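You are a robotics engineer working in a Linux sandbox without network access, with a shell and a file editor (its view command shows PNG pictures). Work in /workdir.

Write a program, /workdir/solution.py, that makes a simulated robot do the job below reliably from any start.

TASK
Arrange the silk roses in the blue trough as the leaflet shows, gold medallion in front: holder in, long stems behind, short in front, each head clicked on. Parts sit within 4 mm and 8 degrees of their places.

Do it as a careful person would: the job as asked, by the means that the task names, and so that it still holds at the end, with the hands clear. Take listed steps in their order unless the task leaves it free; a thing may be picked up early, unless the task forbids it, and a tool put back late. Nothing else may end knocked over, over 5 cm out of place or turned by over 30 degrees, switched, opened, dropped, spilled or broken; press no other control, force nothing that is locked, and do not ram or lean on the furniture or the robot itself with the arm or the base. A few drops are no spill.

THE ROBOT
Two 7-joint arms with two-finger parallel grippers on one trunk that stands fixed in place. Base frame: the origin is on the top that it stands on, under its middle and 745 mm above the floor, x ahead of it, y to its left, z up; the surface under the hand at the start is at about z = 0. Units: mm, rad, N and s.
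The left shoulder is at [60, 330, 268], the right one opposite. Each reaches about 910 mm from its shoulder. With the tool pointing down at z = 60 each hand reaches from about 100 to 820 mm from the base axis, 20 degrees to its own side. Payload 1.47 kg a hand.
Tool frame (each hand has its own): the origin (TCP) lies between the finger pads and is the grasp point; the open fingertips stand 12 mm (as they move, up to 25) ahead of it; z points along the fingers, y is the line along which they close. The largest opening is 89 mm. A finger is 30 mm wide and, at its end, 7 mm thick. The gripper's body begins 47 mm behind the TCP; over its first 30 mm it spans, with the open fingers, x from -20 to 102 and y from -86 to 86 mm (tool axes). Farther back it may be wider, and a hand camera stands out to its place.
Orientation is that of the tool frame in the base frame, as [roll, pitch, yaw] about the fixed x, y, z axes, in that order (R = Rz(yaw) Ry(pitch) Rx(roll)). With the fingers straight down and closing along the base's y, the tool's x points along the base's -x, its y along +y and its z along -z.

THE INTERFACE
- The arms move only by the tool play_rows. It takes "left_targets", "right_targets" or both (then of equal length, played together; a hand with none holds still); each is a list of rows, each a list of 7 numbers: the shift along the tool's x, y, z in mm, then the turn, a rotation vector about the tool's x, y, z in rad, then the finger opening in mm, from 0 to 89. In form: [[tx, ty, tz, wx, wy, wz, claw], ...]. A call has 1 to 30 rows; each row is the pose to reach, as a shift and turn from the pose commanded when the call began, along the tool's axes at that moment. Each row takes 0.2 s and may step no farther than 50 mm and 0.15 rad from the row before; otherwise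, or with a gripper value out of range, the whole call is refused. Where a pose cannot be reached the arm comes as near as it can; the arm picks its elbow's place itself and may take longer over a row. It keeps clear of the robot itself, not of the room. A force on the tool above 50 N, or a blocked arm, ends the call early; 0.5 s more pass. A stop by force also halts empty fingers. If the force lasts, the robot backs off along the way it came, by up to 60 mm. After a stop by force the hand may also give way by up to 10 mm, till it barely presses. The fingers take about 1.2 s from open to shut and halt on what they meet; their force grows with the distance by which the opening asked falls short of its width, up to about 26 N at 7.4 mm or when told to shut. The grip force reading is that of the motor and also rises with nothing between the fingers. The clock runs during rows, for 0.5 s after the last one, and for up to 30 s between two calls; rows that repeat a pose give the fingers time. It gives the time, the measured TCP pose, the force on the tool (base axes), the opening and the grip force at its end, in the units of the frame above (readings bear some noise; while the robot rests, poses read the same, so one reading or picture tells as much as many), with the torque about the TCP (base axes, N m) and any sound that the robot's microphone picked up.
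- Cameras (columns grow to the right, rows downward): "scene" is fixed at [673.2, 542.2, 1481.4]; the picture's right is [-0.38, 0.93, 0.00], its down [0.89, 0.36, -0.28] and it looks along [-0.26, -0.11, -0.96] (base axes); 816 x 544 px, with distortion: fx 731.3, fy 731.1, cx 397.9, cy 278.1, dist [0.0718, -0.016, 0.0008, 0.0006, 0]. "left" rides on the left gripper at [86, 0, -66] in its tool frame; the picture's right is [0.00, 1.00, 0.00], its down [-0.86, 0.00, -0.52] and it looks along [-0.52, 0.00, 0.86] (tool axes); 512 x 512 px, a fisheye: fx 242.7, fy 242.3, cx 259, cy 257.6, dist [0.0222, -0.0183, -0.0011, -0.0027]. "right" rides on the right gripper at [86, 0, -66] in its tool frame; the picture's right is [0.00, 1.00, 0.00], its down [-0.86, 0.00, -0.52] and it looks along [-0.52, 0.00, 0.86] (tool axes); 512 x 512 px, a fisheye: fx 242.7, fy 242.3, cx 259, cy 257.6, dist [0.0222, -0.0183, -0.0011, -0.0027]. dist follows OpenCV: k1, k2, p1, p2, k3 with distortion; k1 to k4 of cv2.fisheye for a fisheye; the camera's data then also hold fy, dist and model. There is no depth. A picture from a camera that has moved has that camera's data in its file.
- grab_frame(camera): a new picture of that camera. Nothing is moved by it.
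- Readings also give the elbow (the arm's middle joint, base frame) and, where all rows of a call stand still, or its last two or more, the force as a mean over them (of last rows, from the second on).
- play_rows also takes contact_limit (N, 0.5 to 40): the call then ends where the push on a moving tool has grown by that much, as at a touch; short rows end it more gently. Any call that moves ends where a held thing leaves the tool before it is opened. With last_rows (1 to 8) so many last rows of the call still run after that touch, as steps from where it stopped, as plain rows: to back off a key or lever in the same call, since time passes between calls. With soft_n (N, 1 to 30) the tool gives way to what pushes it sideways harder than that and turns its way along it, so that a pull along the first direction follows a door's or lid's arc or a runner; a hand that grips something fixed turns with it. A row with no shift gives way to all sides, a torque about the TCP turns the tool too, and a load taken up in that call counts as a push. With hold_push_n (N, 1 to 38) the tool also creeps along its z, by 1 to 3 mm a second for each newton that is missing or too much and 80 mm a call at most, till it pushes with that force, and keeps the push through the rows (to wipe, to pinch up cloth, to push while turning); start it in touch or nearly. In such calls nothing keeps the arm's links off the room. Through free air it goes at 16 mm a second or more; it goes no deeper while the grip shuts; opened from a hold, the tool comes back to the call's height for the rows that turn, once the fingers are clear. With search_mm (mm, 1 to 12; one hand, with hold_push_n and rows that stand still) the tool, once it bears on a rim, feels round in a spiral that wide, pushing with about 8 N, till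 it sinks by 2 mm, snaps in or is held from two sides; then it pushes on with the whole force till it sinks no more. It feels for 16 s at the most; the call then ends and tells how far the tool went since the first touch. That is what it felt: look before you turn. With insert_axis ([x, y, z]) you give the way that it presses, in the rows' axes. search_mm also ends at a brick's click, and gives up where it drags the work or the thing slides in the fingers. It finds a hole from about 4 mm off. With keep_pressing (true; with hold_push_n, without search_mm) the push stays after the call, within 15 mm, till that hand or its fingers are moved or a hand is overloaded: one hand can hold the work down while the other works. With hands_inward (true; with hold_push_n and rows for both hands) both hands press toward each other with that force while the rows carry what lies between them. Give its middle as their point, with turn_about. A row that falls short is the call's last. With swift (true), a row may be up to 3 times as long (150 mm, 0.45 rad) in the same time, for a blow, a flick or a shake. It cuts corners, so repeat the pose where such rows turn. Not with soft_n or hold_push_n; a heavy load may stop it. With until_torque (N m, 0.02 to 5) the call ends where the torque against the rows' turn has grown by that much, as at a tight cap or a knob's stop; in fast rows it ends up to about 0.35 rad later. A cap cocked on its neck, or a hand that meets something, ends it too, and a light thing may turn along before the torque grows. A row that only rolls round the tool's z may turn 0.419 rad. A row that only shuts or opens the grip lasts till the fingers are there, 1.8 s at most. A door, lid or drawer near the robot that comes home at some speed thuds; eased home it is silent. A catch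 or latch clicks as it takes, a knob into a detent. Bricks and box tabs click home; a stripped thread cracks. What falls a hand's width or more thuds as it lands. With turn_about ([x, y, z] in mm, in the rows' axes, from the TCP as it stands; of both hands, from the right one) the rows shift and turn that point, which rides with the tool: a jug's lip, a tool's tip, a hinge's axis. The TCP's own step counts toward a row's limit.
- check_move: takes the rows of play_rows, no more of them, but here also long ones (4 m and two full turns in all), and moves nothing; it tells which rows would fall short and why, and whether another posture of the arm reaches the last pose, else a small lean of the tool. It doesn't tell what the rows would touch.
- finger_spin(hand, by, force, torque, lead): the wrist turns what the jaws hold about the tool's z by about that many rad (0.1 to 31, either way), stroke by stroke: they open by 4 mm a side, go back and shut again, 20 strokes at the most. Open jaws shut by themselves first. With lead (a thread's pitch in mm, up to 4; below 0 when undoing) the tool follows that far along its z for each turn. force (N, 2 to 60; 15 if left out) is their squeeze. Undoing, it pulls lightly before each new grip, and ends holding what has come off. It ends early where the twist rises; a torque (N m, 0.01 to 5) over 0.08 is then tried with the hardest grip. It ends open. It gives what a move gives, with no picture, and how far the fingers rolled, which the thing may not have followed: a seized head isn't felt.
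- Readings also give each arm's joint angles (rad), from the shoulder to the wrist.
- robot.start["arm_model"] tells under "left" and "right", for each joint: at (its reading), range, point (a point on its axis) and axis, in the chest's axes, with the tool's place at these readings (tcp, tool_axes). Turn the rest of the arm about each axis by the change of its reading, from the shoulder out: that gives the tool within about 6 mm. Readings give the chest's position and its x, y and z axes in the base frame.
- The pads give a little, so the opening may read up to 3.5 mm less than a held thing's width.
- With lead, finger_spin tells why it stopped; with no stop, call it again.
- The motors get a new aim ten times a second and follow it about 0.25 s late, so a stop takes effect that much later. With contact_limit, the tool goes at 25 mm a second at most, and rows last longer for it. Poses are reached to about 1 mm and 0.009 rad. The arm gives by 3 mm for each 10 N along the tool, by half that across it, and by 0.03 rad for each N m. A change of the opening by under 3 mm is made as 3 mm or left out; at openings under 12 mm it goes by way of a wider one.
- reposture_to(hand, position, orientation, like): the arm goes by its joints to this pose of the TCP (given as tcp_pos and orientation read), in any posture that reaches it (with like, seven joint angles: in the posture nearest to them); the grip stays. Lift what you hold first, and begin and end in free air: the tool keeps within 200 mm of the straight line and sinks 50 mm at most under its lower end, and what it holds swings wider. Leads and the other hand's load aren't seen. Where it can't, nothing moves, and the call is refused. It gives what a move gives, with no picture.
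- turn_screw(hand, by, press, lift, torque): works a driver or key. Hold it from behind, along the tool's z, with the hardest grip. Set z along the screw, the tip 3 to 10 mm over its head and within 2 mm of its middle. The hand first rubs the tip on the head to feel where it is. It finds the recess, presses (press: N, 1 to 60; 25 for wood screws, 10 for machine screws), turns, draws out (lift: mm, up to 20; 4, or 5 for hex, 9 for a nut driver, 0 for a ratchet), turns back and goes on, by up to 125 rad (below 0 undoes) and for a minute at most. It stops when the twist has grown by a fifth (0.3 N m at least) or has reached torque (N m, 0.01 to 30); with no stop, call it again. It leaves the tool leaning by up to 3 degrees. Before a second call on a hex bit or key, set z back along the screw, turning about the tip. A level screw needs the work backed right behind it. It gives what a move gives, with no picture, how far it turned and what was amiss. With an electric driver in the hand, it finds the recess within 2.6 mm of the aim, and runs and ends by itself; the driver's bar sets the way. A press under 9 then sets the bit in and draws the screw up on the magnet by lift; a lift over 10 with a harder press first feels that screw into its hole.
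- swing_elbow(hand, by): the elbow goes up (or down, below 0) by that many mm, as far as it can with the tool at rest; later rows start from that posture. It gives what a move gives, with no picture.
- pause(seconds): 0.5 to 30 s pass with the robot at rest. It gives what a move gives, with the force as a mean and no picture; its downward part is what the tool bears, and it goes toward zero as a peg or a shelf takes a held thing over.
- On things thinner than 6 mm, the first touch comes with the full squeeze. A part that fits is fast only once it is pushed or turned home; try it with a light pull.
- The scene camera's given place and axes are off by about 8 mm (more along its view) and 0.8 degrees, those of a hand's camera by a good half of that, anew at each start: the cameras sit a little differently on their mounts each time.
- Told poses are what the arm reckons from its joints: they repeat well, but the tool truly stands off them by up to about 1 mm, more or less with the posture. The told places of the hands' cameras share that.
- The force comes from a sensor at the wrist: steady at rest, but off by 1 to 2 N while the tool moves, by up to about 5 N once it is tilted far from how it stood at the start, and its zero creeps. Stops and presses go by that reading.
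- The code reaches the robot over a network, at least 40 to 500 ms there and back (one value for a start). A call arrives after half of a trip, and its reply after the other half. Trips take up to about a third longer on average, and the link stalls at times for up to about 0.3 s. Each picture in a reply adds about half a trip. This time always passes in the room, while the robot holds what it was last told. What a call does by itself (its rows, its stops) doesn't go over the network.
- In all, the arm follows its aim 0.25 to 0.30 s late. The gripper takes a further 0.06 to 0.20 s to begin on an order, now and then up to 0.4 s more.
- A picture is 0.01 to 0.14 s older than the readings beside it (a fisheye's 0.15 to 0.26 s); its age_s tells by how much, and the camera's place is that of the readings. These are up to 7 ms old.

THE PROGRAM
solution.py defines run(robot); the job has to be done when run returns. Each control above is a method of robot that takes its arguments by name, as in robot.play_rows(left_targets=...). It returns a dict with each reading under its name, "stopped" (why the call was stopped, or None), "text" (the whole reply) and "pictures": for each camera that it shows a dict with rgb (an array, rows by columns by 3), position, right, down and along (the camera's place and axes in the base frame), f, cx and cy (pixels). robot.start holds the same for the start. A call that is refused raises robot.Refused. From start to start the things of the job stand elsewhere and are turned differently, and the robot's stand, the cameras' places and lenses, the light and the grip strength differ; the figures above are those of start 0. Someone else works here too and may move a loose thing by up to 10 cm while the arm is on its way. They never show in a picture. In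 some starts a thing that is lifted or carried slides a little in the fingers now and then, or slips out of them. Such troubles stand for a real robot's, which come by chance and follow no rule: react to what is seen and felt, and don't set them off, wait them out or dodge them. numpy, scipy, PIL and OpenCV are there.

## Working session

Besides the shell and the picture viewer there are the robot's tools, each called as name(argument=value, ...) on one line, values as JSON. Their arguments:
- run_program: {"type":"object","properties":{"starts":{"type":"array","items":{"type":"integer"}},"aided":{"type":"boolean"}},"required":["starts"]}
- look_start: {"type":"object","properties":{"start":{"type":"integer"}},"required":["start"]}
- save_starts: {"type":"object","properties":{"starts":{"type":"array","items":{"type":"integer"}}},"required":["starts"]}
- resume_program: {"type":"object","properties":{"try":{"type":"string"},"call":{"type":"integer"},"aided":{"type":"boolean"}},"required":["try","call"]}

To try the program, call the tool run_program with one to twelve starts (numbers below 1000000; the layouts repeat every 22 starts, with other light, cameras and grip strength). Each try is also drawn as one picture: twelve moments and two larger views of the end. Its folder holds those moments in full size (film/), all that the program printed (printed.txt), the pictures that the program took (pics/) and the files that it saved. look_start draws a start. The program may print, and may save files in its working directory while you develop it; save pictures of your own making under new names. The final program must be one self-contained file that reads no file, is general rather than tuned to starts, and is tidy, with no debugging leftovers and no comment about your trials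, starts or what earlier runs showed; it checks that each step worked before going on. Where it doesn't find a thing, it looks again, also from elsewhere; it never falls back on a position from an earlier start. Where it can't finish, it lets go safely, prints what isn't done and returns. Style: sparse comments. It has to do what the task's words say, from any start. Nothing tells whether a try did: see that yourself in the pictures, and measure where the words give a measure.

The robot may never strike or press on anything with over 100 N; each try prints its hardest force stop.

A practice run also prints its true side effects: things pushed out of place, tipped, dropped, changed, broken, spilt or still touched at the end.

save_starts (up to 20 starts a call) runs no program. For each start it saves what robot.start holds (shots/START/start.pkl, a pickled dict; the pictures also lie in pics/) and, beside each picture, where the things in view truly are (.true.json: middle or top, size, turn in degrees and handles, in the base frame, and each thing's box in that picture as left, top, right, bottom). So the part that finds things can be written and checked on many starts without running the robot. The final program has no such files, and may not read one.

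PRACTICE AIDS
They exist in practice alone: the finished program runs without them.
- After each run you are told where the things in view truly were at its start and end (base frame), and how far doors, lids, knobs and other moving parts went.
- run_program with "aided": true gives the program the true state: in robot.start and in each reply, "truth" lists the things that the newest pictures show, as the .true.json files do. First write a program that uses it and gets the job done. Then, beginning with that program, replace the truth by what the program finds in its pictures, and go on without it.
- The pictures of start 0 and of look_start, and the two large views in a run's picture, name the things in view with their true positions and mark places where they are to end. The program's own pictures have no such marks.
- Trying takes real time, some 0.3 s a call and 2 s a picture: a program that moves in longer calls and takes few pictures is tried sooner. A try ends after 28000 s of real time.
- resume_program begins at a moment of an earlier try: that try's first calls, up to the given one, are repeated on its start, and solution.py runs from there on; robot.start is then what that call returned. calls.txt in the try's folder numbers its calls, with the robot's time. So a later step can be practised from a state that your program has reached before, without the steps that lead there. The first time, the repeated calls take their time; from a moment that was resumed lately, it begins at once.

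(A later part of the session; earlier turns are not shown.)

```bash
cd /workdir; cat dev/job.py
```

```text
# Holes are numbered as in HOLES; the odd ones are in the back row, away from the medallion.
STEMS = {3: "long", 5: "long", 1: "long", 2: "short", 4: "short", 0: "short"}
HEADS = {0: "pink", 2: "yellow", 4: "pink", 1: "white", 3: "red", 5: "white"}
GRASP = {"long": 119.0, "short": 92.0}
ASKEW = math.radians(20)
CRUISE = 275.0
LENS = np.array([86.0, 0.0, -66.0])
STATIONS = (0, 217, 1.3), (1, 217, -1.4), (1, 165, 1.4), (2, 165, 0), (2, 217, 1.3), (0, 165, -1.3)


def hand(claw):
    """Boxes (low and high corner, in the tool's axes) round the fingers, links, body, camera and wrist."""
    halves = (16 + claw / 2, 58 + claw / 3, 55, 25, 55)
    spans = ((-16, 16, 26), (-9, 9, -25), (-26, 32, -47), (30, 114, -62), (-55, 55, -115))
    return np.array([[[low, -half, -330], [high, half, front]] for half, (low, high, front) in zip(halves, spans)])


def around(step, turns):
    """Offsets in a plane, from the middle outward."""
    grid = box(*[np.arange(-turns, turns + 1)] * 2, [0]) @ [[1, 0, 0], [0.5, 0.87, 0], [0, 0, 0]]
    offsets = [step * p for p in grid if np.linalg.norm(p) < turns + 0.1]
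    return sorted(offsets, key=lambda p: math.hypot(p[0], 1.1 * p[1]))


def grips(stem):
    """Tool poses that bring the fingertips' lowest edge to a fallen stem's axis. The first one lets it be stood up."""
    others = itertools.product((0, 0.25, -0.25, 0.45, -0.45), (0, 0.35, -0.35, 0.7, -0.7),
                               (83, 24, LENGTH[stem.kind] - 14, 9), (0, PI))
    for roll, lean, along, side in ((0, np.clip(stem.lean - 0.6, 0, 1), 83, PI), *others):
        R = spin(bearing(stem.R[:, 2])) @ Rot.from_euler("yx", [lean, roll]).as_matrix() @ down(side)
        grasp = stem.point([0, 0, along])
        if R[2, 0] > -0.4 and 15 * abs(roll) < max(grasp[2] - BOARD - 2, 1):
            yield grasp - R @ [np.clip(-45 * R[2, 0], -15, 15), 0, 26], R


class Job:
    def __init__(self, robot):
        self.robot, self.arm = robot, Arm(robot, "left")
        self.mount = np.zeros(6)
        self.board = self.grid = self.trough = self.holder = self.view = None
        self.held = self.width = self.taken = None
        self.stems, self.heads, self.loose, self.sockets = {}, {}, [], []
        self.chosen, self.gripped = [], []
        self.filled = self.upset = self.firm = False
        self.surveys = 0
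        self.troubles = Trouble, robot.Refused, ValueError, cv2.error

    # Moving and looking

    def look(self):
        return View(self.robot.grab_frame(camera="left")["pictures"]["left"], self.arm, self.mount)

    def postures(self, p, R):
        return [q for q in self.arm.chain.postures(p, R) if q[5] * self.arm.wrist > 0]

    def reaches(self, p, R):
        return bool(self.postures(p, R))

    def strain(self, p, heading):
        """How far the last joint is turned at this pose."""
        return min((abs(q[6]) for q in self.postures(p, down(heading))), default=PI)

    def obstacles(self):
        handle = Thing("handle", self.trough.p, self.trough.R)
        return np.vstack([thing.cloud() for thing in (*self.loose, *self.placed(), *self.sockets, self.trough, handle)])

    def clear(self, p, R, heights=(0,), margin=5):
        """Whether the hand keeps off all known things, at this pose raised by each of the heights."""
        points, boxes = ((self.obstacles() - p) @ R)[:, None], hand(self.arm.claw)
        return not any((abs(points - z * R[2] - boxes.mean(1)) < np.ptp(boxes, axis=1) / 2 + margin).all(2).any()
                       for z in heights)

    def room(self, p, R, margin=5):
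        """Whether the hand can come straight down to this pose. It chooses the wrist's posture for that."""
        forearm = (p - 330 * R[:, 2] - self.board.p) @ self.board.R[:, 1]
        if forearm < 205 - margin and self.clear(p, R, range(7, 170, 20), margin):
            for _ in range(2):
                if self.reaches(p, R) and self.reaches(at(p, CRUISE), R):
                    return True
                self.arm.wrist *= -1
        return False

    def rise(self, z=CRUISE, gently=0):
        if gently:
            self.arm.shift(gently * UP, step=6)
        for _ in range(3):
            if self.arm.p[2] < z - 5:
                self.arm.shift((z - self.arm.p[2]) * UP, step=25)
        if self.held:
            self.holding()

    def fly(self, *poses):
        """Go over the things to the first of these poses that is in reach."""
        for p, R in sorted(poses, key=lambda pose: not self.reaches(*pose)):
            if self.arm.travel(p, R):
                return
            if self.held:
                self.holding()
            if self.arm.stopped:
                raise Trouble("the arm met something on its way")
        raise Trouble("a place is out of reach")

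    def hover(self, p, headings, ahead=0.0):
        """Fly to one of these headings, with the point ahead of the TCP at p."""
        self.fly(*[(p - ahead * way(a), down(a)) for a in headings])

    def ease(self, p, R=None, step=8, limit=4):
        if not self.arm.move(p, R, step=step, contact_limit=limit):
            raise Trouble("the hand touched something")

    def spot_board(self):
        """Find the work board from high up. Its y axis points back toward the arm."""
        chain, views = self.arm.chain, []
        self.rise(360)
        self.surveys += 1
        for turn in (0.3, -0.2, -0.7):
            self.hover(at(chain.shoulder + (300 + 30 * self.surveys) * way(turn), 360), (PI, 2.5, 3.8))
            views.append(self.look())
        grid = Grid(Thing("table", at(chain.shoulder + 300 * way(0), 0)), 1400, 1600, 8)
        board = find_outline(views, grid, "board", (760, 320, BOARD))
        if board is None:
            raise Trouble("the board isn't seen")
        self.board = board.moved(0, spin(PI * (board.R[:, 1] @ (board.p - chain.shoulder) > 0)), board.p)
        self.grid, chain.ahead = Grid(self.board, 1000, 420, 2), -self.board.R[:, 1]

    def survey(self, reach=340):
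        """Pictures along a zigzag over the board, from other places each time."""
        self.rise()
        self.surveys += 1
        xs, y = np.linspace(-reach, reach, round(reach / 75) + 1 + self.surveys % 2), 20 * ((self.surveys + 1) % 3) - 50
        views = []
        for k, x in enumerate(xs[::-1] if (self.arm.p - self.board.p) @ self.board.R[:, 0] > 0 else xs):
            p = self.board.point([x, y + 30 * (-1) ** k, CRUISE])
            self.hover(p, self.board.yaw + PI / 2 + np.array([0, -0.65, 0.65]))
            views.append(self.look())
        return views

    def lengthwise(self, thing):
        return thing.yaw % PI + np.array([0, PI])

    def nearer_first(self, headings):
        return sorted(headings, key=lambda a: abs(wrap(a - self.arm.yaw)))

    def place(self, hole):
        return at(self.trough.point(HOLES[hole]), TOP)

    def placed(self):
        return [thing.on(self.trough) for thing in (*self.stems.values(), *self.heads.values())]

    def in_hand(self):
        return [self.held.on(self.arm)] if self.held else []

    def refit_trough(self, views, trough, blurs=(3, 1)):
        things = [thing.on(trough) for thing in (*self.stems.values(), *self.heads.values())] + self.in_hand()
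        cover = "filled trough" if self.filled else "trough"
        return fit(without(views, things), cover, trough, (9, 9, 0, 0, 0, 0.2), blurs=blurs)

    def track(self):
        """Find the trough again from where the hand is. True if it is where it was."""
        self.view = self.look()
        seen = self.refit_trough([self.view], self.trough)
        if seen.share > 0.8 and np.abs(seen.point(HOLES) - self.trough.point(HOLES)).max() < 3.5:
            return True
        seen = self.refit_trough([self.view], seen, (5, 2, 1))
        self.trough = seen if seen.share > 0.8 else self.spot_trough(self.survey(200))
        return False

    def approach(self, go):
        """Make a move that depends on the trough's place, till the trough is found where it was."""
        for _ in range(4):
            go()
            if self.held:
                self.holding()
            if self.track():
                return
        raise Trouble("the trough doesn't stay put")

    def spot_trough(self, views):
        seen = find_outline(views, self.grid, "trough", (210, 105, 82))
        if seen is None:
            raise Trouble("the trough isn't seen")
        if self.trough and seen.R[:, 0] @ self.trough.R[:, 0] < 0:
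            seen = seen.moved(0, spin(PI), seen.p)
        return self.refit_trough(nearest(views, seen.p, 2), seen, (5, 2, 1))

    def tool_pose(self, target):
        """The pose of the tool that brings the held thing to target."""
        R = target.R @ self.held.R.T
        return target.p - R @ self.held.p, R

    def take(self, thing, width):
        self.arm.grip(0)
        if abs(self.arm.gap - width) > 3.5:
            self.arm.grip(min(89, width + 25))
            raise Trouble(f"the grip missed ({thing.kind})")
        held, pads = thing.seen_from(self.arm), np.array([1, 0, 1])
        self.held = Thing(held.kind, held.p * pads, turning(held.R[:, 2], held.R[:, 2] * pads) @ held.R)
        self.width, self.taken = width, Thing("tool", self.arm.p, self.arm.R)

    def lift(self, z=CRUISE):
        """Raise what was gripped. If it is caught, a light and steady pull eases it out."""
        arm = self.arm
        free, rest = arm.p[2] + 22, arm.force[2]
        arm.shift(25 * UP, step=6, contact_limit=5)
        for _ in range(40):
            if arm.p[2] > free:
                return self.rise(z)
            arm.shift(np.clip(3 - 0.3 * (rest - arm.force[2]), 0, 3) * UP, settle=12)
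        self.release(self.width + 12)
        raise Trouble("it is caught")

    def holding(self):
        if self.arm.gap < 0.6 * self.width:
            kind, self.held, self.upset = self.held.kind, None, True
            raise Trouble(f"it slipped out of the fingers ({kind})")

    def release(self, claw):
        self.arm.grip(claw)
        self.held = None

    def lower(self):
        """Lower the held thing onto the board, let go and rise."""
        arm = self.arm
        lowest = self.held.on(arm).cloud()[:, 2].min()
        if arm.shift((BOARD + 20 - lowest) * UP, step=12, contact_limit=3):
            arm.shift(-36 * UP, step=2, contact_limit=2)
        self.release(min(89, self.width + 20))
        self.rise(gently=40)

    def lay_down(self):
        """Lay the held stem on another, free part of the board, where there is room to take it again."""
        stem = self.held.on(self.arm)
        taken = np.vstack([self.obstacles(), self.held.on(self.taken).middle()])[:, :2]
        places = self.board.point(box((0, 45, -45, 90, -90), (-100, -70, -125), [BOARD + 9]))
        for p, a in itertools.product(places, self.board.yaw + PI / 4 * np.array([0, 4, 1, 3, 5, 7, 2, 6])):
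            laid = lying(p, way(a), [stem.kind])[1]
            tool = self.tool_pose(Thing(stem.kind, laid.p, spin(a - bearing(stem.R[:, 2])) @ stem.R))
            if (all(np.linalg.norm(taken - end[:2], axis=1).min() > 35 for end in (laid.p, p, 2 * p - laid.p))
                    and self.room(*next(grips(laid)), 12) and self.room(*tool)):
                self.fly((at(tool[0], CRUISE), tool[1]))
                self.lower()
                return laid
        raise Trouble("there is no free place on the board")

    def set_down(self):
        """Put a head back on its pin, a stem on a free place and the holder where it stood."""
        self.rise(CRUISE + 30)
        if self.held.kind in LENGTH:
            return self.lay_down()
        p, R = self.taken.p, self.taken.R
        self.hover(at(p, CRUISE), [self.taken.yaw])
        self.ease(p + 25 * UP, R, step=20)
        self.arm.move(p - 2 * UP, R, step=2, contact_limit=3)
        self.release(self.width + 22)

    # Trough and holder

    def prepare(self):
        """Find trough and holder, calibrate the camera on the holder's holes, and find the front."""
        self.arm.grip(89)
        self.spot_board()
        self.arm.wrist = -1
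        views = self.survey()
        self.holder = self.spot_holder(views)
        for _ in range(4):
            sights = []
            for k, z, aside in STATIONS:
                heading = bearing(self.holder.p - self.arm.chain.shoulder) + 1.1 + 2 * k
                self.hover(at(self.holder.p - 70 * way(heading + aside), z), heading + np.array([0, 0.4, -0.4]))
                view = self.look()
                match = match_holes(view, TOP - 27, 0.15)
                if match:
                    sights.append((view, *match))
                    self.holder = match[0]
            if len(sights) > 4:
                mount, self.holder, error = calibrate(sights)
                if error < 0.5:
                    break
            else:
                self.holder = self.spot_holder(self.survey())
        else:
            raise Trouble("the camera couldn't be calibrated")
        self.mount = mount
        self.trough = self.spot_trough([view.place(mount) for view in views])
        self.overlook()
        self.find_front()

    def find_front(self):
        """Look at the trough's far side: it bears the medallion, or it is plain blue and is the back."""
        if self.trough.R[:, 1] @ (self.trough.p - self.arm.chain.shoulder) > 0:
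            self.trough = self.trough.moved(0, spin(PI), self.trough.p)
        middle, plain = self.trough.point(box(np.arange(-6, 7, 2), [-52], np.arange(54, 67, 2))), 0
        headings = self.trough.yaw - PI / 2 + np.array([0, 0.5, -0.5, 1, -1])
        for aside in (0, 50, -50, 90, -90):
            self.hover(self.trough.point([aside, -150, 215]), headings, LENS[0])
            view = self.look()
            gold, blue = (np.nan_to_num(view.sample(COVER[cover](view), middle)).mean() for cover in ("gold", "trough"))
            if gold > 0.3:
                return
            plain += blue > 0.6
            if plain == 2:
                self.trough = self.trough.moved(0, spin(PI), self.trough.p)
                return
        raise Trouble("the medallion isn't seen")

    def spot_holder(self, views):
        matches = [(span(view.p, match[0].p), match[0]) for view in views
                   for match in [match_holes(view, TOP - 27, 0.15)] if match]
        if not matches:
            raise Trouble("the holder isn't seen")
        return min(matches, key=lambda match: match[0])[1]

    def overlook(self):
        """Measure the empty trough from straight above."""
        self.rise(215)
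        self.approach(lambda: self.hover(at(self.trough.p, 215), self.lengthwise(self.trough), 60))
        self.trough = self.refit_trough([self.view], self.trough)

    def pick_holder(self):
        arm = self.arm
        arm.grip(89)
        self.overlook()
        for _ in range(6):
            self.hover(at(self.holder.p, 215), self.lengthwise(self.holder))
            before = self.holder
            self.ease(at(before.p, 150), step=20)
            match = match_holes(self.look(), TOP - 27, 0.04)
< truncated lines 328-463 >
...w), TOP - FLOOR)
                self.stems[hole] = stem.seen_from(self.trough)
                return True
            if not touched or foot[2] > TOP + 0.5:
                # The touch tells how far along the stem, or else along the line of sight, the foot is.
                ray, touched = self.held.R[:, 2] if self.firm else self.held.p - LENS, True
                foot = self.held.p + ray * (TOP - foot[2]) / (arm.R @ ray)[2]
                self.held = Thing(kind, foot, turning(self.held.R[:, 2], self.pinch() - foot) @ self.held.R)
            level = self.held.on(arm).p[2] + 2.5
            arm.shift(2.5 * UP)
        return False

    def put_stem(self, hole, turn=0):
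        """Put the held stem into a hole, its leaves turned by so much from the trough's length."""
        def over(goal, z):
            return self.tool_pose(Thing(self.held.kind, at(goal, z), self.trough.R @ spin(turn)))

        self.approach(lambda: self.fly(over(self.place(hole), 200)))
        goal = self.spot_hole(self.view, hole)
        # Held aslant, the stem shows its pitch badly in a picture, so the grip is trusted at first.
        self.firm = self.held.R[2, 2] > -0.95
        for rings, sag in ((1, 12), (2, 3), (3, 3)):
            for _ in range(2):
                self.ease(*over(goal, TOP + 28), step=12)
                before, goal = self.held, self.sight(hole, sag)
                if np.linalg.norm(before.p - self.held.p) < 2:
                    break
            if self.peck(hole, goal, self.trough.yaw + turn, rings):
                return
        raise Trouble("the stem doesn't go into its hole")

    def measure(self, view, hole, *turns):
        """The stem in a hole as a view shows it, tried with these turns; None if it isn't seen there."""
        stem = self.stems[hole].on(self.trough)
        things = [thing for thing in self.placed() if span(thing.p, stem.p) > 10] + self.in_hand()
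        view.hide([part for thing in things for part in thing.parts()], 2)
        guesses = [stem.moved(0, spin(turn), stem.p) for turn in turns]
        seen = max((fit([view], "stem on holder", guess, (2, 2, 0, 0, 0, 0.3)) for guess in guesses),
                   key=lambda seen: seen.gain)
        return seen if seen.share > 0.5 and span(seen.p, stem.p) < 9 else None

    def check_stem(self, hole):
        """Look down on a stem in its hole, and turn it if its leaves don't run along the trough."""
        arm = self.arm
        for turns in (3, 2, 1, 0):
            self.rise(225)
            arm.move(at(self.place(hole), 225) - LENS[0] * way(arm.yaw))
            stem = self.measure(self.look(), hole, 0, PI / 3, -PI / 3)
            if stem is None:
                del self.stems[hole]
                raise Trouble("the stem isn't in its hole")
            self.stems[hole] = stem.seen_from(self.trough)
            error = wrap(self.trough.yaw - stem.yaw, PI)
            if not turns or abs(error) < 0.075:
                return
            above, headings = at(stem.p, 225), self.lengthwise(self.trough) - np.sign(error) * ASKEW - error
            self.hover(above, sorted(headings, key=lambda a: max(self.strain(above, a), self.strain(above, a + error))))
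            self.ease(at(stem.p, FLOOR + GRASP[stem.kind]))
            arm.grip(0)
            arm.move(arm.p, down(arm.yaw + error), contact_limit=6)
            arm.grip(24)

    def study_fallen(self, stem):
        """A fallen stem's pose, from three sides."""
        middle, views = stem.middle(), []
        above = max(235, middle[2] + 110)
        for turn in (0.5, 2.6, 4.7):
            self.rise(above)
            self.hover(at(middle, above), bearing(stem.R[:, 2]) + turn + np.array([0, 0.4, -0.4]))
            for z in np.arange(middle[2] + 100, 220, 25):
                if self.clear(at(middle, z - 5), self.arm.R, range(0, 100, 20)):
                    self.ease(at(middle, z), step=20)
                    break
            views.append(self.look())
        grid = Grid(Thing("board", at(middle, 0)), 200, 200, 2)
        found = find_fallen(views, grid, self.trough, self.loose + self.placed(), [stem.kind], [stem])
        if not found or found[0].share < 0.65:
            raise Trouble("the stem isn't where it was")
        return found[0]

    def grip_fallen(self, stem):
        """Take a fallen stem by the first grip that has room and hasn't been tried."""
        arm = self.arm
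        for margin, (p, R) in itertools.product((5, 0), grips(stem)):
            if all(span(p + 26 * R[:, 2], tried) > 8 for tried in self.gripped) and self.room(p, R, margin):
                break
        else:
            raise Trouble("there is no room for the hand at the stem")
        self.gripped.append(p + 26 * R[:, 2])
        self.rise()
        self.fly((at(p, CRUISE), R))
        self.ease(p + 45 * UP, R, step=15)
        self.ease(p + 14 * UP, R, step=8)
        arm.move(p - 9 * UP, R, step=2, contact_limit=3)
        if arm.p[2] > p[2] - 1.5:
            raise Trouble("the fingers don't get down beside the stem")
        self.take(stem, 8)
        self.gripped = []
        self.lift(CRUISE + 30)

    def stand_up(self, stem, hole):
        """Take a fallen stem aslant, if need be after moving it to a free place, and put it in with a tilted hand."""
        for _ in range(3):
            self.arm.grip(16)
            self.grip_fallen(self.study_fallen(stem))
            if self.held.R[2, 2] < -0.7:
                for turn in sorted(np.arange(16) * PI / 8, key=lambda a: abs(wrap(a, PI))):
                    upright = Thing(stem.kind, at(self.place(hole), FLOOR), self.trough.R @ spin(turn))
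                    if self.room(*self.tool_pose(upright)):
                        self.put_stem(hole, turn)
                        self.rise()
                        self.arm.wrist = -1
                        return self.hover(at(upright.p, CRUISE), self.lengthwise(self.trough), LENS[0])
                raise Trouble("there is no room for the hand at the hole")
            stem = self.lay_down()
        raise Trouble("the stem can't be taken so that it will stand up")

    def tries(self, thing):
        return sum(span(thing.middle(), p) < 20 for p in self.chosen)

    def choose(self, kind):
        """The next thing of a kind: what lies on the trough comes first, what lies or has failed before comes last."""
        if not any(thing.kind == kind for thing in self.loose):
            self.take_stock()
        things = [thing for thing in self.loose if thing.kind == kind]
        if not things:
            raise Trouble("none is seen")
        thing = min(things, key=lambda thing: (
            not within(self.trough, thing.middle(), 0), self.tries(thing), thing.lean > 0.1,
            span(thing.p, self.trough.p)))
        self.chosen.append(thing.middle())
        self.loose.remove(thing)
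        return thing

    def plant(self, hole):
        stem = self.choose(STEMS[hole])
        if stem.lean > 0.1 or within(self.trough, stem.p, 15) or self.tries(stem) > 2:
            self.upset = True
            self.stand_up(stem, hole)
        else:
            self.pick_stem(stem, hole)
            self.put_stem(hole)
        self.check_stem(hole)

    def take_stock(self):
        self.arm.grip(89)
        views, self.loose = self.survey(), []
        for colour in sorted(set(HEADS.values())):
            wanted = sum(HEADS[hole] == colour and hole not in self.heads for hole in HEADS)
            self.loose += find_heads(views, Grid(self.board, 760, 300, 2), self.trough, colour)[:wanted]
        self.loose += find_standing(views, self.grid, self.trough)
        known = self.loose + self.placed()
        missing = [kind for kind in LENGTH for _ in range(3 - sum(thing.kind == kind for thing in known))]
        if missing:
            self.loose += find_fallen(views, self.grid, self.trough, known, sorted(set(missing)))[:len(missing)]

    # Heads

    def pick_head(self, head):
        arm = self.arm
        self.rise()
        arm.claw = 70
        heading = min(head.yaw + np.array([0, 0.7, -0.7, PI / 2, PI]), key=lambda a: (
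            not self.clear(at(head.p, 57), down(a)), not self.reaches(at(head.p, 240), down(a))))
        self.hover(at(head.p, CRUISE), [heading])
        for z in (140, 100):
            self.ease(at(head.p, z), down(heading), step=20)
            view, before = self.look(), head
            head = fit([view], head.kind, head, (9, 9, 0, 0, 0, 0), blurs=(5, 2, 1))
            if head.share < 0.8 or shade(view, head) != head.kind:
                raise Trouble("the head isn't where it was")
        if span(before.p, head.p) > 4:
            raise Trouble("the head has moved")
        self.ease(at(head.p, 57), down(heading))
        self.take(head, 48.5)
        self.lift()

    def put_head(self, hole):
        arm, kind = self.arm, self.held.kind
        seat = FLOOR + LENGTH[STEMS[hole]] + 21
        self.approach(lambda: self.hover(at(self.stems[hole].on(self.trough).p, CRUISE),
                                         self.trough.yaw + self.held.yaw + np.array([0, PI, 0.7, -0.7])))
        goal, R = (self.measure(self.view, hole, 0) or self.stems[hole].on(self.trough)).p, arm.R.copy()
        upright = lambda p, z: Thing(kind, at(p, z), down(bearing(R[:, 0])) @ self.held.R)
        outward = at(goal - arm.chain.shoulder, 0) / span(goal, arm.chain.shoulder)
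        self.ease(*self.tool_pose(upright(goal, seat + 22)), step=12)
        level, highest = seat + 18, seat + 8
        for offset in around(1.7, 1) + around(1.7, 3):
            self.aim(upright(goal + R @ offset, level))
            arm.shift((seat - 6 - level) * UP, step=2.5, contact_limit=3)
            self.holding()
            z = self.held.on(arm).p[2]
            highest = max(highest, z)
            if z < highest - 2:
                arm.shift(-9 * (UP + 0.3 * outward), step=2, contact_limit=17)
                if "snap" in arm.text:
                    arm.move(*self.tool_pose(upright(self.place(hole), self.held.on(arm).p[2] + 0.5)), contact_limit=8)
                    self.release(64)
                    self.heads[hole] = Thing(kind, at(self.place(hole), seat + 2.5)).seen_from(self.trough)
                    return
            level = highest + 3
            arm.shift((level - self.held.on(arm).p[2]) * UP)
        raise Trouble("the head doesn't click on")

    def spot_head(self, views, hole):
        head = self.heads[hole].on(self.trough)
        others = [self.heads[other].on(self.trough) for other in self.heads if other != hole]
        seen = fit(without(views, others), head.kind, head, (4, 4, 0, 0, 0, 0))
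        if seen.share < 0.6 or span(seen.p, head.p) > 10:
            del self.heads[hole]
            raise Trouble(f"the {head.kind} head isn't on its stem")
        return seen

    def crown(self, hole):
        self.pick_head(self.choose(HEADS[hole]))
        self.put_head(hole)
        self.rise(self.arm.p[2] + 55)
        self.spot_head([self.look()], hole)

    def straighten(self):
        """Look the roses over from two sides, and draw those that lean upright with the fingertips."""
        arm = self.arm
        for rounds in (3, 2, 1, 0):
            self.rise(330)
            arm.grip(0)
            views = []
            for heading in self.nearer_first(self.lengthwise(self.trough)):
                self.hover(at(self.trough.p, 330), heading + np.array([0, 0.4, -0.4]), LENS[0])
                views.append(self.look())
            heads = {hole: self.spot_head(views, hole) for hole in list(self.heads)}
            offsets = {hole: at(head.p - self.place(hole), 0) for hole, head in heads.items()}
            common = np.clip(np.median([np.zeros(3), *offsets.values()], 0), -1.5, 1.5)
            leaning = [hole for hole, offset in offsets.items()
                       if max(span(offset, common), np.linalg.norm(offset) - 1) > (3.2 if rounds else 4)]
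            if not leaning:
                return
            for hole in leaning if rounds else []:
                top = heads[hole].p + 35.5 * UP
                self.ease(at(top, CRUISE), step=20)
                self.ease(top + 8 * UP)
                arm.shift(-14 * UP, step=1, contact_limit=1.5)
                arm.shift(common - offsets[hole] - UP, step=1.5)
                self.rise(gently=10)
        raise Trouble("a rose still leans")

    # The whole job

    def attempt(self, name, step, done=lambda: False, tries=4):
        for _ in range(tries):
            try:
                step()
                return True
            except self.troubles as trouble:
                print(f"{name}: {trouble}")
                self.recover()
                self.loose, self.arm.wrist = [], -1
                if done():
                    return True
        return False

    def recover(self):
        for let_go in (self.set_down, self.set_down, self.lower):
            try:
                if self.held:
                    let_go()
                return self.rise()
            except self.troubles as trouble:
                print(f"letting go: {trouble}")

    def recheck(self, hole):
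        self.rise()
        self.arm.grip(24)
        self.hover(at(self.place(hole), CRUISE), self.nearer_first(self.lengthwise(self.trough)), LENS[0])
        self.check_stem(hole)

    def plant_all(self):
        for tries in (6, 4):
            for hole, kind in STEMS.items():
                if hole not in self.stems:
                    self.attempt(f"{kind} stem", lambda: self.plant(hole), lambda: hole in self.stems, tries)
            for hole in list(self.stems) if self.upset else []:
                self.attempt("checking a stem", lambda: self.recheck(hole), lambda: hole not in self.stems, 2)
            self.upset = False

    def crown_all(self):
        self.loose = []
        for hole, colour in HEADS.items():
            if hole in self.stems:
                self.attempt(f"{colour} head", lambda: self.crown(hole))
        if not self.attempt("looking the roses over", self.straighten, tries=2):
            print("not done: the roses may lean")

    def park_right(self):
        right = Arm(self.robot, "right")
        if right.p[1] > -250:
            right.move(at(right.p, max(right.p[2], 330)))
            right.move(np.array([480, -380, 380]), down(PI / 2), step=40)

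    def run(self):
        self.park_right()
        if (self.attempt("finding the trough", self.prepare) and self.attempt("holder", self.put_holder)
                and self.attempt("holder's seat", self.check_holder)):
            self.plant_all()
            self.crown_all()
        else:
            print("not done: holder")
        for wanted, done, name in ((STEMS, self.stems, "stem"), (HEADS, self.heads, "head")):
            for hole in sorted(set(wanted) - set(done)):
                print(f"not done: {wanted[hole]} {name} in place {hole}")
        self.rise(330)


def run(robot):
    Job(robot).run()
```

```bash
cd /workdir; sed -n 322,470p dev/job.py
```

```text
        self.overlook()
        for _ in range(6):
            self.hover(at(self.holder.p, 215), self.lengthwise(self.holder))
            before = self.holder
            self.ease(at(before.p, 150), step=20)
            match = match_holes(self.look(), TOP - 27, 0.04)
            self.holder = match[0] if match else self.spot_holder(self.survey())
            if match and span(before.p, self.holder.p) < 1.5:
                break
            self.rise(215)
        else:
            raise Trouble("the holder doesn't stay put")
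        heading = arm.yaw + wrap(self.holder.yaw - arm.yaw, PI)
        arm.claw = 40
        self.ease(at(self.holder.p, 115), down(heading), step=15)
        self.ease(at(self.holder.p, 81), down(heading))
        self.take(Thing("holder", self.holder.p, spin(heading)), 10)
        self.lift(228)

    def put_holder(self):
        arm = self.arm
        self.pick_holder()
        for _ in range(2):
            self.track()
            self.hover(at(self.trough.p, 228), self.nearer_first(self.lengthwise(self.trough)))
            level = lambda p, z: Thing("holder", at(p, z), spin(arm.yaw + wrap(self.trough.yaw - arm.yaw, PI)))
            for z in (150, 135):
                self.holding()
                seen = fit([self.look()], "holder", self.held.on(arm), (3, 1, 5, 0.01, 0.03, 0.05), arm.R, arm.p)
                self.held = seen.seen_from(arm)
                arm.move(*self.tool_pose(level(self.trough.p, z)), step=10, contact_limit=5)
            for offset in around(2.2, 1):
                self.aim(level(self.trough.p + offset, 135), 5)
                if arm.shift(-16 * UP, step=3, contact_limit=5):
                    arm.shift(-46 * UP, step=5, contact_limit=6)
                self.holding()
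                if self.held.on(arm).p[2] < TOP + 15:
                    self.release(40)
                    self.filled = True
                    return self.rise(215)
                arm.shift((135 - self.held.on(arm).p[2]) * UP, step=8)
            self.rise(228)
            self.hover(at(self.holder.p, 228), self.lengthwise(self.holder))
        raise Trouble("the holder doesn't go into the trough")

    def check_holder(self):
        self.arm.grip(89)
        for turn in (0, 1, -1):
            self.approach(lambda: self.hover(at(self.trough.p, 215), self.lengthwise(self.trough) + turn, 40))
            match = match_holes(self.view, TOP, 0.025)
            if match and span(match[0].p, self.trough.p) < 6:
                return
        raise Trouble("the holder doesn't sit in the trough")

    # Stems

    def pick_stem(self, stem, hole):
        arm, length = self.arm, LENGTH[stem.kind]
        goal, foot = self.place(hole), stem.p[2]
        self.rise()
        facing = stem.yaw + PI * (way(stem.yaw) @ way(self.board.yaw + 1) < 0)
        self.hover(at(stem.p, 230), facing + np.array([0.8, 0.8 + PI, -0.8, PI - 0.8]))
        arm.grip(24)
        views = [self.look()]
        stem = self.study(views, stem)

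        def merit(a):
            pick, put = down(stem.yaw + a), down(self.trough.yaw + a)
            return (not self.clear(at(stem.p, foot + GRASP[stem.kind]), pick),
                    not (self.reaches(at(goal, 310), put) and self.reaches(at(stem.p, 230), pick)))

        heading = stem.yaw + min((ASKEW, PI - ASKEW, -ASKEW, PI + ASKEW), key=merit)
        self.hover(at(stem.p, 230), [heading])
        self.ease(at(stem.p, foot + length + 42), down(heading), step=15)
        views.append(self.look())
        seen = self.study(views, stem)
        if span(seen.p, stem.p) > 4 or seen.kind != stem.kind:
            raise Trouble("the stem has moved")
        heading += wrap(seen.yaw - stem.yaw, PI)
        self.ease(at(seen.p, seen.p[2] + length + 30), down(heading))
        self.ease(at(seen.p, seen.p[2] + GRASP[stem.kind]), down(heading))
        self.take(Thing(seen.kind, seen.p, seen.R), 8)
        self.sockets.append(Thing("socket", at(seen.p, BOARD)))
        self.lift(GRASP[stem.kind] + 160)

    def study(self, views, stem):
        """A standing stem's length, place and heading, from close by."""
        guesses = [Thing(kind, stem.p, spin(stem.yaw + turn), stem.sunk) for kind in LENGTH for turn in (0, PI)]
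        doubt = (4, 4, 0.5 * len(views) - 0.5, 0, 0, 0.3)
        seen = max((fit(views, "stem", guess, doubt) for guess in guesses), key=lambda seen: seen.gain)
        if seen.share < 0.75:
            raise Trouble("the stem isn't where it was")
        return seen

    def spot_hole(self, view, hole):
        spots = [spot for spot in view.hit(view.holes(), TOP) if span(spot, self.place(hole)) < 7]
        return spots[0] if spots else self.place(hole)

    def pinch(self):
        """Where the pads hold the stem, in the tool's axes."""
        return self.held.point([0, 0, (15 * UP - self.held.p) @ self.held.R[:, 2]])

    def sight(self, hole, sag):
        """Measure the held stem and the hole under it in one picture. A firm grip is trusted up to so much sag."""
        arm, view = self.arm, self.look()
        self.holding()
        spot = self.spot_hole(view, hole)
        view.hide([part for thing in self.placed() for part in thing.parts()], 2)
        view.hide([arm.p + box((-16, 16), (-9, 9), (-25, 28)) @ arm.R.T, spot + ring(5, 0)], 1)
        stem, pivot = self.held.on(arm), arm.p + arm.R @ self.pinch()
        axes = np.column_stack([np.cross(stem.R[:, 2], arm.R[:, 1]), arm.R[:, 1], -stem.R[:, 2]])
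        seen = fit([view], "stem on holder", stem, (0.5, 0.4, 2, 0.012, 0.03, 0.2), axes, pivot, (2, 1))
        self.firm = self.firm and (stem.p - seen.p) @ axes[:, 0] < sag
        if self.firm:
            seen = fit([view], "stem on holder", stem, (0, 0.4, 2, 0.012, 0, 0.2), axes, pivot, (2, 1))
        self.held = Thing(stem.kind, seen.p, seen.R @ spin(stem.yaw - seen.yaw)).seen_from(arm)
        return spot

    def aim(self, target, limit=3):
        """Bring the held thing to target, closing the gap that the first move leaves."""
        p, R = self.tool_pose(target)
        for _ in range(3):
            moved = self.arm.move(p, R, step=8, settle=1, contact_limit=limit)
            if not moved or span(self.held.on(self.arm).p, target.p) < 0.25:
                break

    def peck(self, hole, goal, yaw, rings):
        """Try the held stem at goal and round about it till it sinks in, and let go. False if it doesn't."""
        arm, kind = self.arm, self.held.kind
        level, touched = TOP + 7, False
        for offset in [np.zeros(3)] + around(0.9, rings):
            self.aim(Thing(kind, at(goal + spin(arm.yaw) @ offset, level), spin(yaw)))
            arm.shift((TOP - 8 - level) * UP, step=2, contact_limit=2.5)
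            if not arm.stopped:
                arm.shift((FLOOR - 7 - self.held.on(arm).p[2]) * UP, step=5, contact_limit=4)
            self.holding()
            foot = self.held.on(arm).p
            if foot[2] < TOP - 12:
                # The holder has some play in the trough; the stem draws it to the middle.
                arm.shift(self.place(hole) - goal, contact_limit=5)
                self.release(24)
                stem = Thing(kind, at(self.place(hole), FLOOR), spin(yaw), TOP - FLOOR)
                self.stems[hole] = stem.seen_from(self.trough)
                return True
            if not touched or foot[2] > TOP + 0.5:
                # The touch tells how far along the stem, or else along the line of sight, the foot is.
                ray, touched = self.held.R[:, 2] if self.firm else self.held.p - LENS, True
                foot = self.held.p + ray * (TOP - foot[2]) / (arm.R @ ray)[2]
                self.held = Thing(kind, foot, turning(self.held.R[:, 2], self.pinch() - foot) @ self.held.R)
```

```bash
cd /workdir; cat dev/dbg.py; echo ------; cat dev/drop.py; echo ------; cat dev/hprobe.py; echo -----; cat dev/b2.py; echo ----; cat dev/hd.py; echo ---; cat dev/edit.py; cat dev/show.sh; cat dev/vl.py; cat dev/judge.py; ls runs | tail -30
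```

```text
import json, pickle, traceback, sys as _sys
np.set_printoptions(precision=2, suppress=True, linewidth=200)
LOG = []; TXT = open('dbg.txt', 'w'); STATE = {'t': 0, 'truth': []}
def note(*a): print('%6.1f' % STATE['t'], *a, file=TXT, flush=True)
_read = Arm.read
def read(s, rep):
    _read(s, rep); STATE['t'] = rep['time_s']
    x = [l[:160] for l in rep['text'].split('\n') if not l.startswith(('right_', 'left_', 'chest', 'time', 'left joints', 'right joints')) and not any(k in l for k in ('picture', 'hardest press', 'stops so far'))]
    if x: note('  X', s.p, s.force, x)
Arm.read = read
def look(s):
    rep = s.robot.grab_frame(camera='left'); STATE['truth'] = rep.get('truth', [])
    f = _sys._getframe(1); tag = f.f_code.co_name + '<' + f.f_back.f_code.co_name
    LOG.append(dict(tag=tag, truth=STATE['truth'], p=s.arm.p.tolist(), R=s.arm.R.tolist(), yaw=s.arm.yaw, gap=s.arm.gap, t=STATE['t'], q=s.arm.q.tolist(), mount=s.mount.tolist(),
                    held=s.held and [s.held.kind, s.held.p.tolist(), s.held.R.tolist()], placed=[[t.kind, t.p.tolist(), t.R.tolist()] for t in s.placed()]))
    json.dump(LOG, open('log.json', 'w'))
    note('look', len(LOG) - 1, tag, s.arm.p, round(s.arm.yaw, 2), s.arm.gap)
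    return View(rep['pictures']['left'], s.arm, s.mount)
Job.look = look
def truth_of(t):
    key = {'long': 'rose stem', 'short': 'rose stem', 'trough': 'trough', 'holder': 'holder'}.get(t.kind, 'silk')
    c = t.point([0, 0, {'long': 64, 'short': 46.5, 'trough': 47, 'holder': -10}.get(t.kind, -10.5)])
    T = [u for u in STATE['truth'] if key in u['name']]
    if not T: return ''
    u = min(T, key=lambda u: np.linalg.norm(c - u['centre']))
    return 'err %s yaw %.1f tilt %.1f/%d' % (c - u['centre'], wrap(math.degrees(t.yaw) - u['yaw'], 360 if t.kind in LENGTH else 180), math.degrees(t.lean), u['tilt'])
_fit = fit
def fit(views, cover, thing, *a, **k):
    r = _fit(views, cover, thing, *a, **k); who = _sys._getframe(1).f_code.co_name
    if who not in ('<listcomp>', '<genexpr>') and not (who == 'best_fit' and (len(k.get('blurs')) == 1 or r.lean == 0 and r.share > 0.75)):
        note('  fit', who, r.kind, r.p, 'd', r.p - thing.p, 'dyaw %.1f share %.2f' % (math.degrees(wrap(r.yaw - thing.yaw)), r.share), truth_of(r))
    return r
def spy(name, show=lambda s, r: ''):
    f = getattr(Job, name)
    def g(s, *a, **k):
        r = f(s, *a, **k); note(name, show(s, r)); return r
    setattr(Job, name, g)
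spy('study', lambda s, r: '%s %s yaw %.1f share %.2f %s' % (r.kind, r.p, math.degrees(r.yaw), r.share, truth_of(r)))
spy('spot_board', lambda s, r: '%s %.1f %s' % (s.board.p, math.degrees(s.board.yaw), [(t['centre'], t['yaw']) for t in STATE['truth'] if 'board' in t['name']]))
spy('prepare', lambda s, r: '%s trough %s %.1f' % (s.mount * [1, 1, 1, 1e3, 1e3, 1e3], s.trough.p, math.degrees(s.trough.yaw)))
spy('sight', lambda s, r: 'hole %s held %s' % (r, s.held.p)); spy('spot_hole', lambda s, r: r)
spy('aim', lambda s, r: s.held.on(s.arm).p)
spy('take', lambda s, r: '%s %s gap %.1f' % (s.held.kind, s.held.p, s.arm.gap))
spy('take_stock', lambda s, r: [(t.kind, t.middle().round().tolist(), round(t.lean, 1)) for t in s.loose if t.kind in LENGTH] + [len(s.loose)])
spy('lift', lambda s, r: s.arm.force); spy('peck', lambda s, r: r); spy('put_stem'); spy('stand_up'); spy('put_head'); spy('put_holder')
_cal = calibrate
def calibrate(s):
    r = _cal(s); note('calibrate', len(s), r[0] * [1, 1, 1, 1e3, 1e3, 1e3], r[2], truth_of(r[1])); return r
_init = Trouble.__init__
Trouble.__init__ = lambda s, *a: (note('TROUBLE', *a), Exception.__init__(s, *a))[1]

spy('lay_down', lambda s, r: '%s %s %.0f' % (r.kind, r.middle(), math.degrees(bearing(r.R[:, 2]))))
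spy('study_fallen', lambda s, r: '%s %s %.0f lean %.0f share %.2f %s' % (r.kind, r.middle(), math.degrees(bearing(r.R[:, 2])), math.degrees(r.lean), r.share, truth_of(r)))
spy('grip_fallen', lambda s, r: 'tool z %s held z %s q %s' % (s.arm.R[:, 2], s.held.R[:, 2], s.arm.q))
_run = Job.run
def run_(s):
    try:
        _run(s)
    except Exception:
        note(traceback.format_exc()); print(traceback.format_exc())
    s.look()
Job.run = run_
------

_put_stem = Job.put_stem
def put_stem_(s, hole, turn=0):
    if not hasattr(s, 'rng'):
        s.rng = np.random.default_rng(int(abs(s.robot.start['left_tcp_pos'][0] * 1000 + s.robot.start['right_tcp_pos'][1] * 10)))
        s.drops = list(s.rng.choice(list(STEMS), 3, replace=False))
    if hole in s.drops and s.arm.R[2, 2] < -0.98:
        s.drops.remove(hole)
        f = s.rng.uniform(0, 0.9); z = s.arm.p[2]
        goal = at(s.place(hole), 200 + GRASP[s.held.kind])
        s.arm.move(s.arm.p + f * (goal - s.arm.p))
        note('DROP', hole, s.held.kind, 'f %.2f' % f, s.arm.p)
        s.arm.grip(13); s.arm.grip(0)
    return _put_stem(s, hole, turn)
Job.put_stem = put_stem_
Job.crown = lambda s, hole: s.heads.__setitem__(hole, Thing('red', [0, 0, 0]))
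Job.straighten = lambda s: None
_ts = Job.take_stock
def ts(s):
    _ts(s)
    note('TRUE', [(t['name'][:5], t['centre'], t['tilt']) for l in LOG[-6:] for t in l['truth'] if 'stem' in t['name'] and 'holder' not in t['name'] and (t['tilt'] > 5)][-2:])
Job.take_stock = ts
------

def crown_(s, hole):
    if not hasattr(s, 'rng'):
        s.rng = np.random.default_rng(int(abs(s.robot.start['left_tcp_pos'][0] * 1000 + s.robot.start['right_tcp_pos'][1] * 10)))
        s.take_stock(); s.mine = list(s.loose)
    head = min((t for t in s.mine if t.kind == HEADS[hole]), key=lambda t: span(t.p, s.trough.p)); s.mine.remove(head)
    s.loose = list(s.mine)
    s.heads[hole] = Thing('red', [0, 0, -100])
    lift = s.lift; s.lift = lambda: None
    try: s.pick_head(head)
    finally: s.lift = lift
    f = s.rng.uniform(-0.7, 1.0)
    lift(CRUISE + min(f, 0) * 270)
    if f > 0: s.arm.move(s.arm.p + f * (at(s.place(hole), CRUISE) - s.arm.p))
    p = s.arm.p; before = [t for t in STATE['truth'] if 'silk' in t['name']]
    s.release(60); s.rise(); s.arm.grip(89)
    seen = {}
    for v in s.survey():
        pass
    for l in LOG[-8:]:
        for t in l['truth']:
            if 'silk' in t['name'] and (t['tilt'] > 3 or t['centre'][2] != 42) and l['tag'].startswith('survey') and l['t'] > STATE['t'] - 35: seen[t['name'][:3], round(t['centre'][0] / 15), round(t['centre'][1] / 15)] = t
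    new = [t for k, t in seen.items() if k not in getattr(s, 'old', {})]; s.old = seen
    note('DROP', HEADS[hole], 'f %.2f' % f, p.round(), [(t['name'][:3], t['centre'], t['tilt'], 'board', ((t['centre'] - s.board.p) @ s.board.R)[:2].round().tolist()) for t in new])
    for t in new[:1]:
        c = np.array(t['centre'])
        for turn in (0.5, 2.6, 4.7):
            try:
                s.rise(); s.hover(at(c, 275), turn + np.array([0, 0.4, -0.4]))
                if not within(s.trough, c, 110): s.ease(at(c, 150), step=20)
                s.look()
            except Trouble: pass
Job.crown = crown_
Job.straighten = lambda s: None
-----
from hd import *
import time,pickle
src='\n\n'.join(open(f'dev/{n}.py').read() for n in ('motion','vision','job')).replace("    return (free, False)","    print('   ratio %.2f gain %.2f free %.0f z %.0f usual %.0f'%(merit(free)/merit(usual),free.gain/usual.gain,math.degrees(free.lean),free.p[2],math.degrees(usual.lean)),end=' ')\n    return (free, False)")
open('/tmp/s.py','w').write(src); S=module('/tmp/s.py'); np.set_printoptions(precision=1,suppress=True)
th=lambda t,z:S.Thing('trough',S.at(t['centre'],z),S.spin(math.radians(t['yaw'])))
for n,c in enumerate(cases(RUNS)):
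    if len(c['close'])<3 or c['c'][2]>60: continue
    T=[t for l in c['survey']+c['close'] for t in l['truth']]
    board=th([t for t in T if 'board' in t['name']][0],0); trough=th([t for t in T if 'trough' in t['name']][0],0)
    sv=[view(S,l) for l in c['survey']]; g=S.Grid(board,760,300,2)
    F=[[(round(S.span(h.p,c['c']))) for h in S.find_heads(sv,g,trough,c['colour'],f)] for f in (False,True)]
    views=[view(S,l) for l in c['close']]; t0=time.time()
    others={}
    for t in T:
        if 'silk' in t['name'] and np.linalg.norm(t['centre']-c['c'])>10: others[tuple(t['centre'])]=S.Thing('red',S.at(t['centre'],52))
    views=S.without(views,[*others.values(),trough])
    h,u=S.fit_head(views,S.Thing(c['colour'],c['c']+np.random.default_rng(n).normal(0,4,3)))
    e=h.point([0,0,-10.5])-c['c']
    print('|',n,c['colour'],c['tilt'],'lean %.0f'%math.degrees(h.lean),u,'err',e,'share %.2f %.1fs'%(h.share,time.time()-t0),F)
----
from vl import *
import re,ast
def cases(runs):
    for run in runs:
        L=log(run)
        for line in open(f'runs/{run}/dbg.txt'):
            if ' DROP ' not in line: continue
            t=float(line.split()[0]); new=ast.literal_eval(line[line.index('] [')+2:])
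            if not new: continue
            before=[k for k,l in enumerate(L) if l['t']<=t+0.05]; k=before[-1]
            sv=[]; j=k
            while L[j]['tag'].startswith('survey'): sv.append(L[j]); j-=1
            close=[]; j=k+1
            while j<len(L) and L[j]['tag'].startswith('crown_'): close.append(L[j]); j+=1
            yield dict(run=run,colour={'pin':'pink','yel':'yellow','whi':'white','red':'red'}[new[0][0]],c=np.array(new[0][1]),tilt=new[0][2],survey=sv,close=close)
RUNS=[d.split('/')[1] for d in sorted(glob.glob('runs/062_*'))]
---
def sub(path, pairs):
    s=open(path).read()
    for a,b in pairs:
        if isinstance(a,tuple):
            i=s.index(a[0]); j=s.index(a[1],i); s=s[:i]+b+s[j:]
        else:
            assert s.count(a)==1,(a,s.count(a)); s=s.replace(a,b)
    open(path,'w').write(s)
# usage: show.sh run from to
awk -v a=$2 -v b=$3 '$1+0>=a && $1+0<=b' runs/$1/dbg.txt | grep -v "survey<" | sed 's/\["stopped in row \([0-9]*\) (left hand): the force on the tool.*/STOP \1/; s/ spill [0-9.-]*//' | tr -s ' ' | cut -c1-${4:-150}
import sys,json,glob,math,numpy as np,cv2,importlib.util
sys.path.insert(0,'/workdir/dev'); sys.path.insert(0,'/workdir')
from data import load, log
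def module(path=None):
    src=open(path).read() if path else '\n\n'.join(open(f'/workdir/dev/{n}.py').read() for n in ('motion','vision','job'))
    import types; m=types.ModuleType('S'); exec(src,m.__dict__); return m
class A:
    def __init__(s,l):
        s.p=np.array(l['p']); s.gap=l['gap']
        c,n=math.cos(l['yaw']),math.sin(l['yaw'])
        s.R=np.array(l['R']) if 'R' in l else np.array([[c,n,0],[n,-c,0],[0,0,-1.]]); s.yaw=l['yaw']
def view(S,l,mount=None):
    return S.View(load(l['file']),A(l),np.array(l.get('mount',np.zeros(6)) if mount is None else mount,float))
def show(ims,out,cols=3,scale=1):
    ims=[np.dstack([np.clip(i,0,1)*255]*3).astype('uint8') if i.ndim==2 else i for i in ims]
    ims=[cv2.resize(i,None,fx=scale,fy=scale,interpolation=cv2.INTER_AREA) for i in ims]
    while len(ims)%cols: ims.append(np.zeros_like(ims[0]))
    cv2.imwrite(out,np.vstack([np.hstack(ims[i:i+cols]) for i in range(0,len(ims),cols)])[...,::-1])
"""Judge the end truth pasted from run_program (stdin) or found in the run folder."""
import sys,re,glob,numpy as np
def judge(name,line):
    T=[(m[1].strip(),np.array([float(x) for x in m[2].split(',')]),float(m[3])) for m in re.finditer(r'([a-z ]+?) middle \[(.*?)\], turned (\S+) degrees',line.split('):',1)[1])]
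    tr=[t for t in T if 'trough' in t[0]][0]; a=np.radians(tr[2]); R=np.array([[np.cos(a),np.sin(a)],[-np.sin(a),np.cos(a)]])
    loc=lambda t:R@(t[1][:2]-tr[1][:2]); ok=True; out=[]
    h=[t for t in T if 'holder' in t[0]][0]; d=np.linalg.norm(loc(h)); out.append('holder %.1f z%d'%(d,h[1][2])); ok&=d<=4 and abs(h[1][2]-70)<2
    for key in ('rose stem','silk'):
        e=[]
        for x in (-66,0,66):
            for y in (28,-28):
                c=[t for t in T if key in t[0] and np.linalg.norm(loc(t)-[x,y])<15]
                if not c: e.append('--'); ok=False; continue
                t=c[0]; z={('rose stem',28):108,('rose stem',-28):91,('silk',28):185,('silk',-28):150}[key,y]
                col={(0,28):'red',(0,-28):'yellow'}.get((x,y),'white' if y>0 else 'pink') if key=='silk' else ('long' if y>0 else 'short')
                dy=(t[2]-tr[2]+90)%180-90; d=np.linalg.norm(loc(t)-[x,y])
                ok&=d<=4 and abs(t[1][2]-z)<=1 and col in t[0] and (key=='silk' or abs(dy)<=8)
                e.append('%.1f'%d+('/y%d'%dy if abs(dy)>4 else '')+('/Z%d'%(t[1][2]-z) if abs(t[1][2]-z)>1 else '')+('' if col in t[0] else '/WRONG'))
        out.append(' '.join(e))
    print(name,'OK ' if ok else 'BAD',' | '.join(out))
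for run in sys.argv[1:]:
    for d in sorted(glob.glob(f'runs/{run}*')):
        L=[l for f in glob.glob(d+'/*.txt') for l in open(f) if l.startswith('truly, at the end')]
        if L: judge(d,L[0])
        else: print(d,'no truth text')
if len(sys.argv)==1:
    for k,l in enumerate(sys.stdin):
        if 'middle' in l: judge(k,l if '):' in l else '):'+l)
048_start3
048_start36
048_start42
049_start440
049_start442
049_start444
049_start447
049_start449
049_start450
049_start451
049_start454
049_start456
049_start458
049_start460
050_start458
061_start1019
061_start1070
061_start1112
061_start1128
061_start1133
061_start1137
061_start1140
061_start1142
061_start1198
061_start458
062_start1001
062_start1005
062_start1008
062_start1013
062_start1018
```

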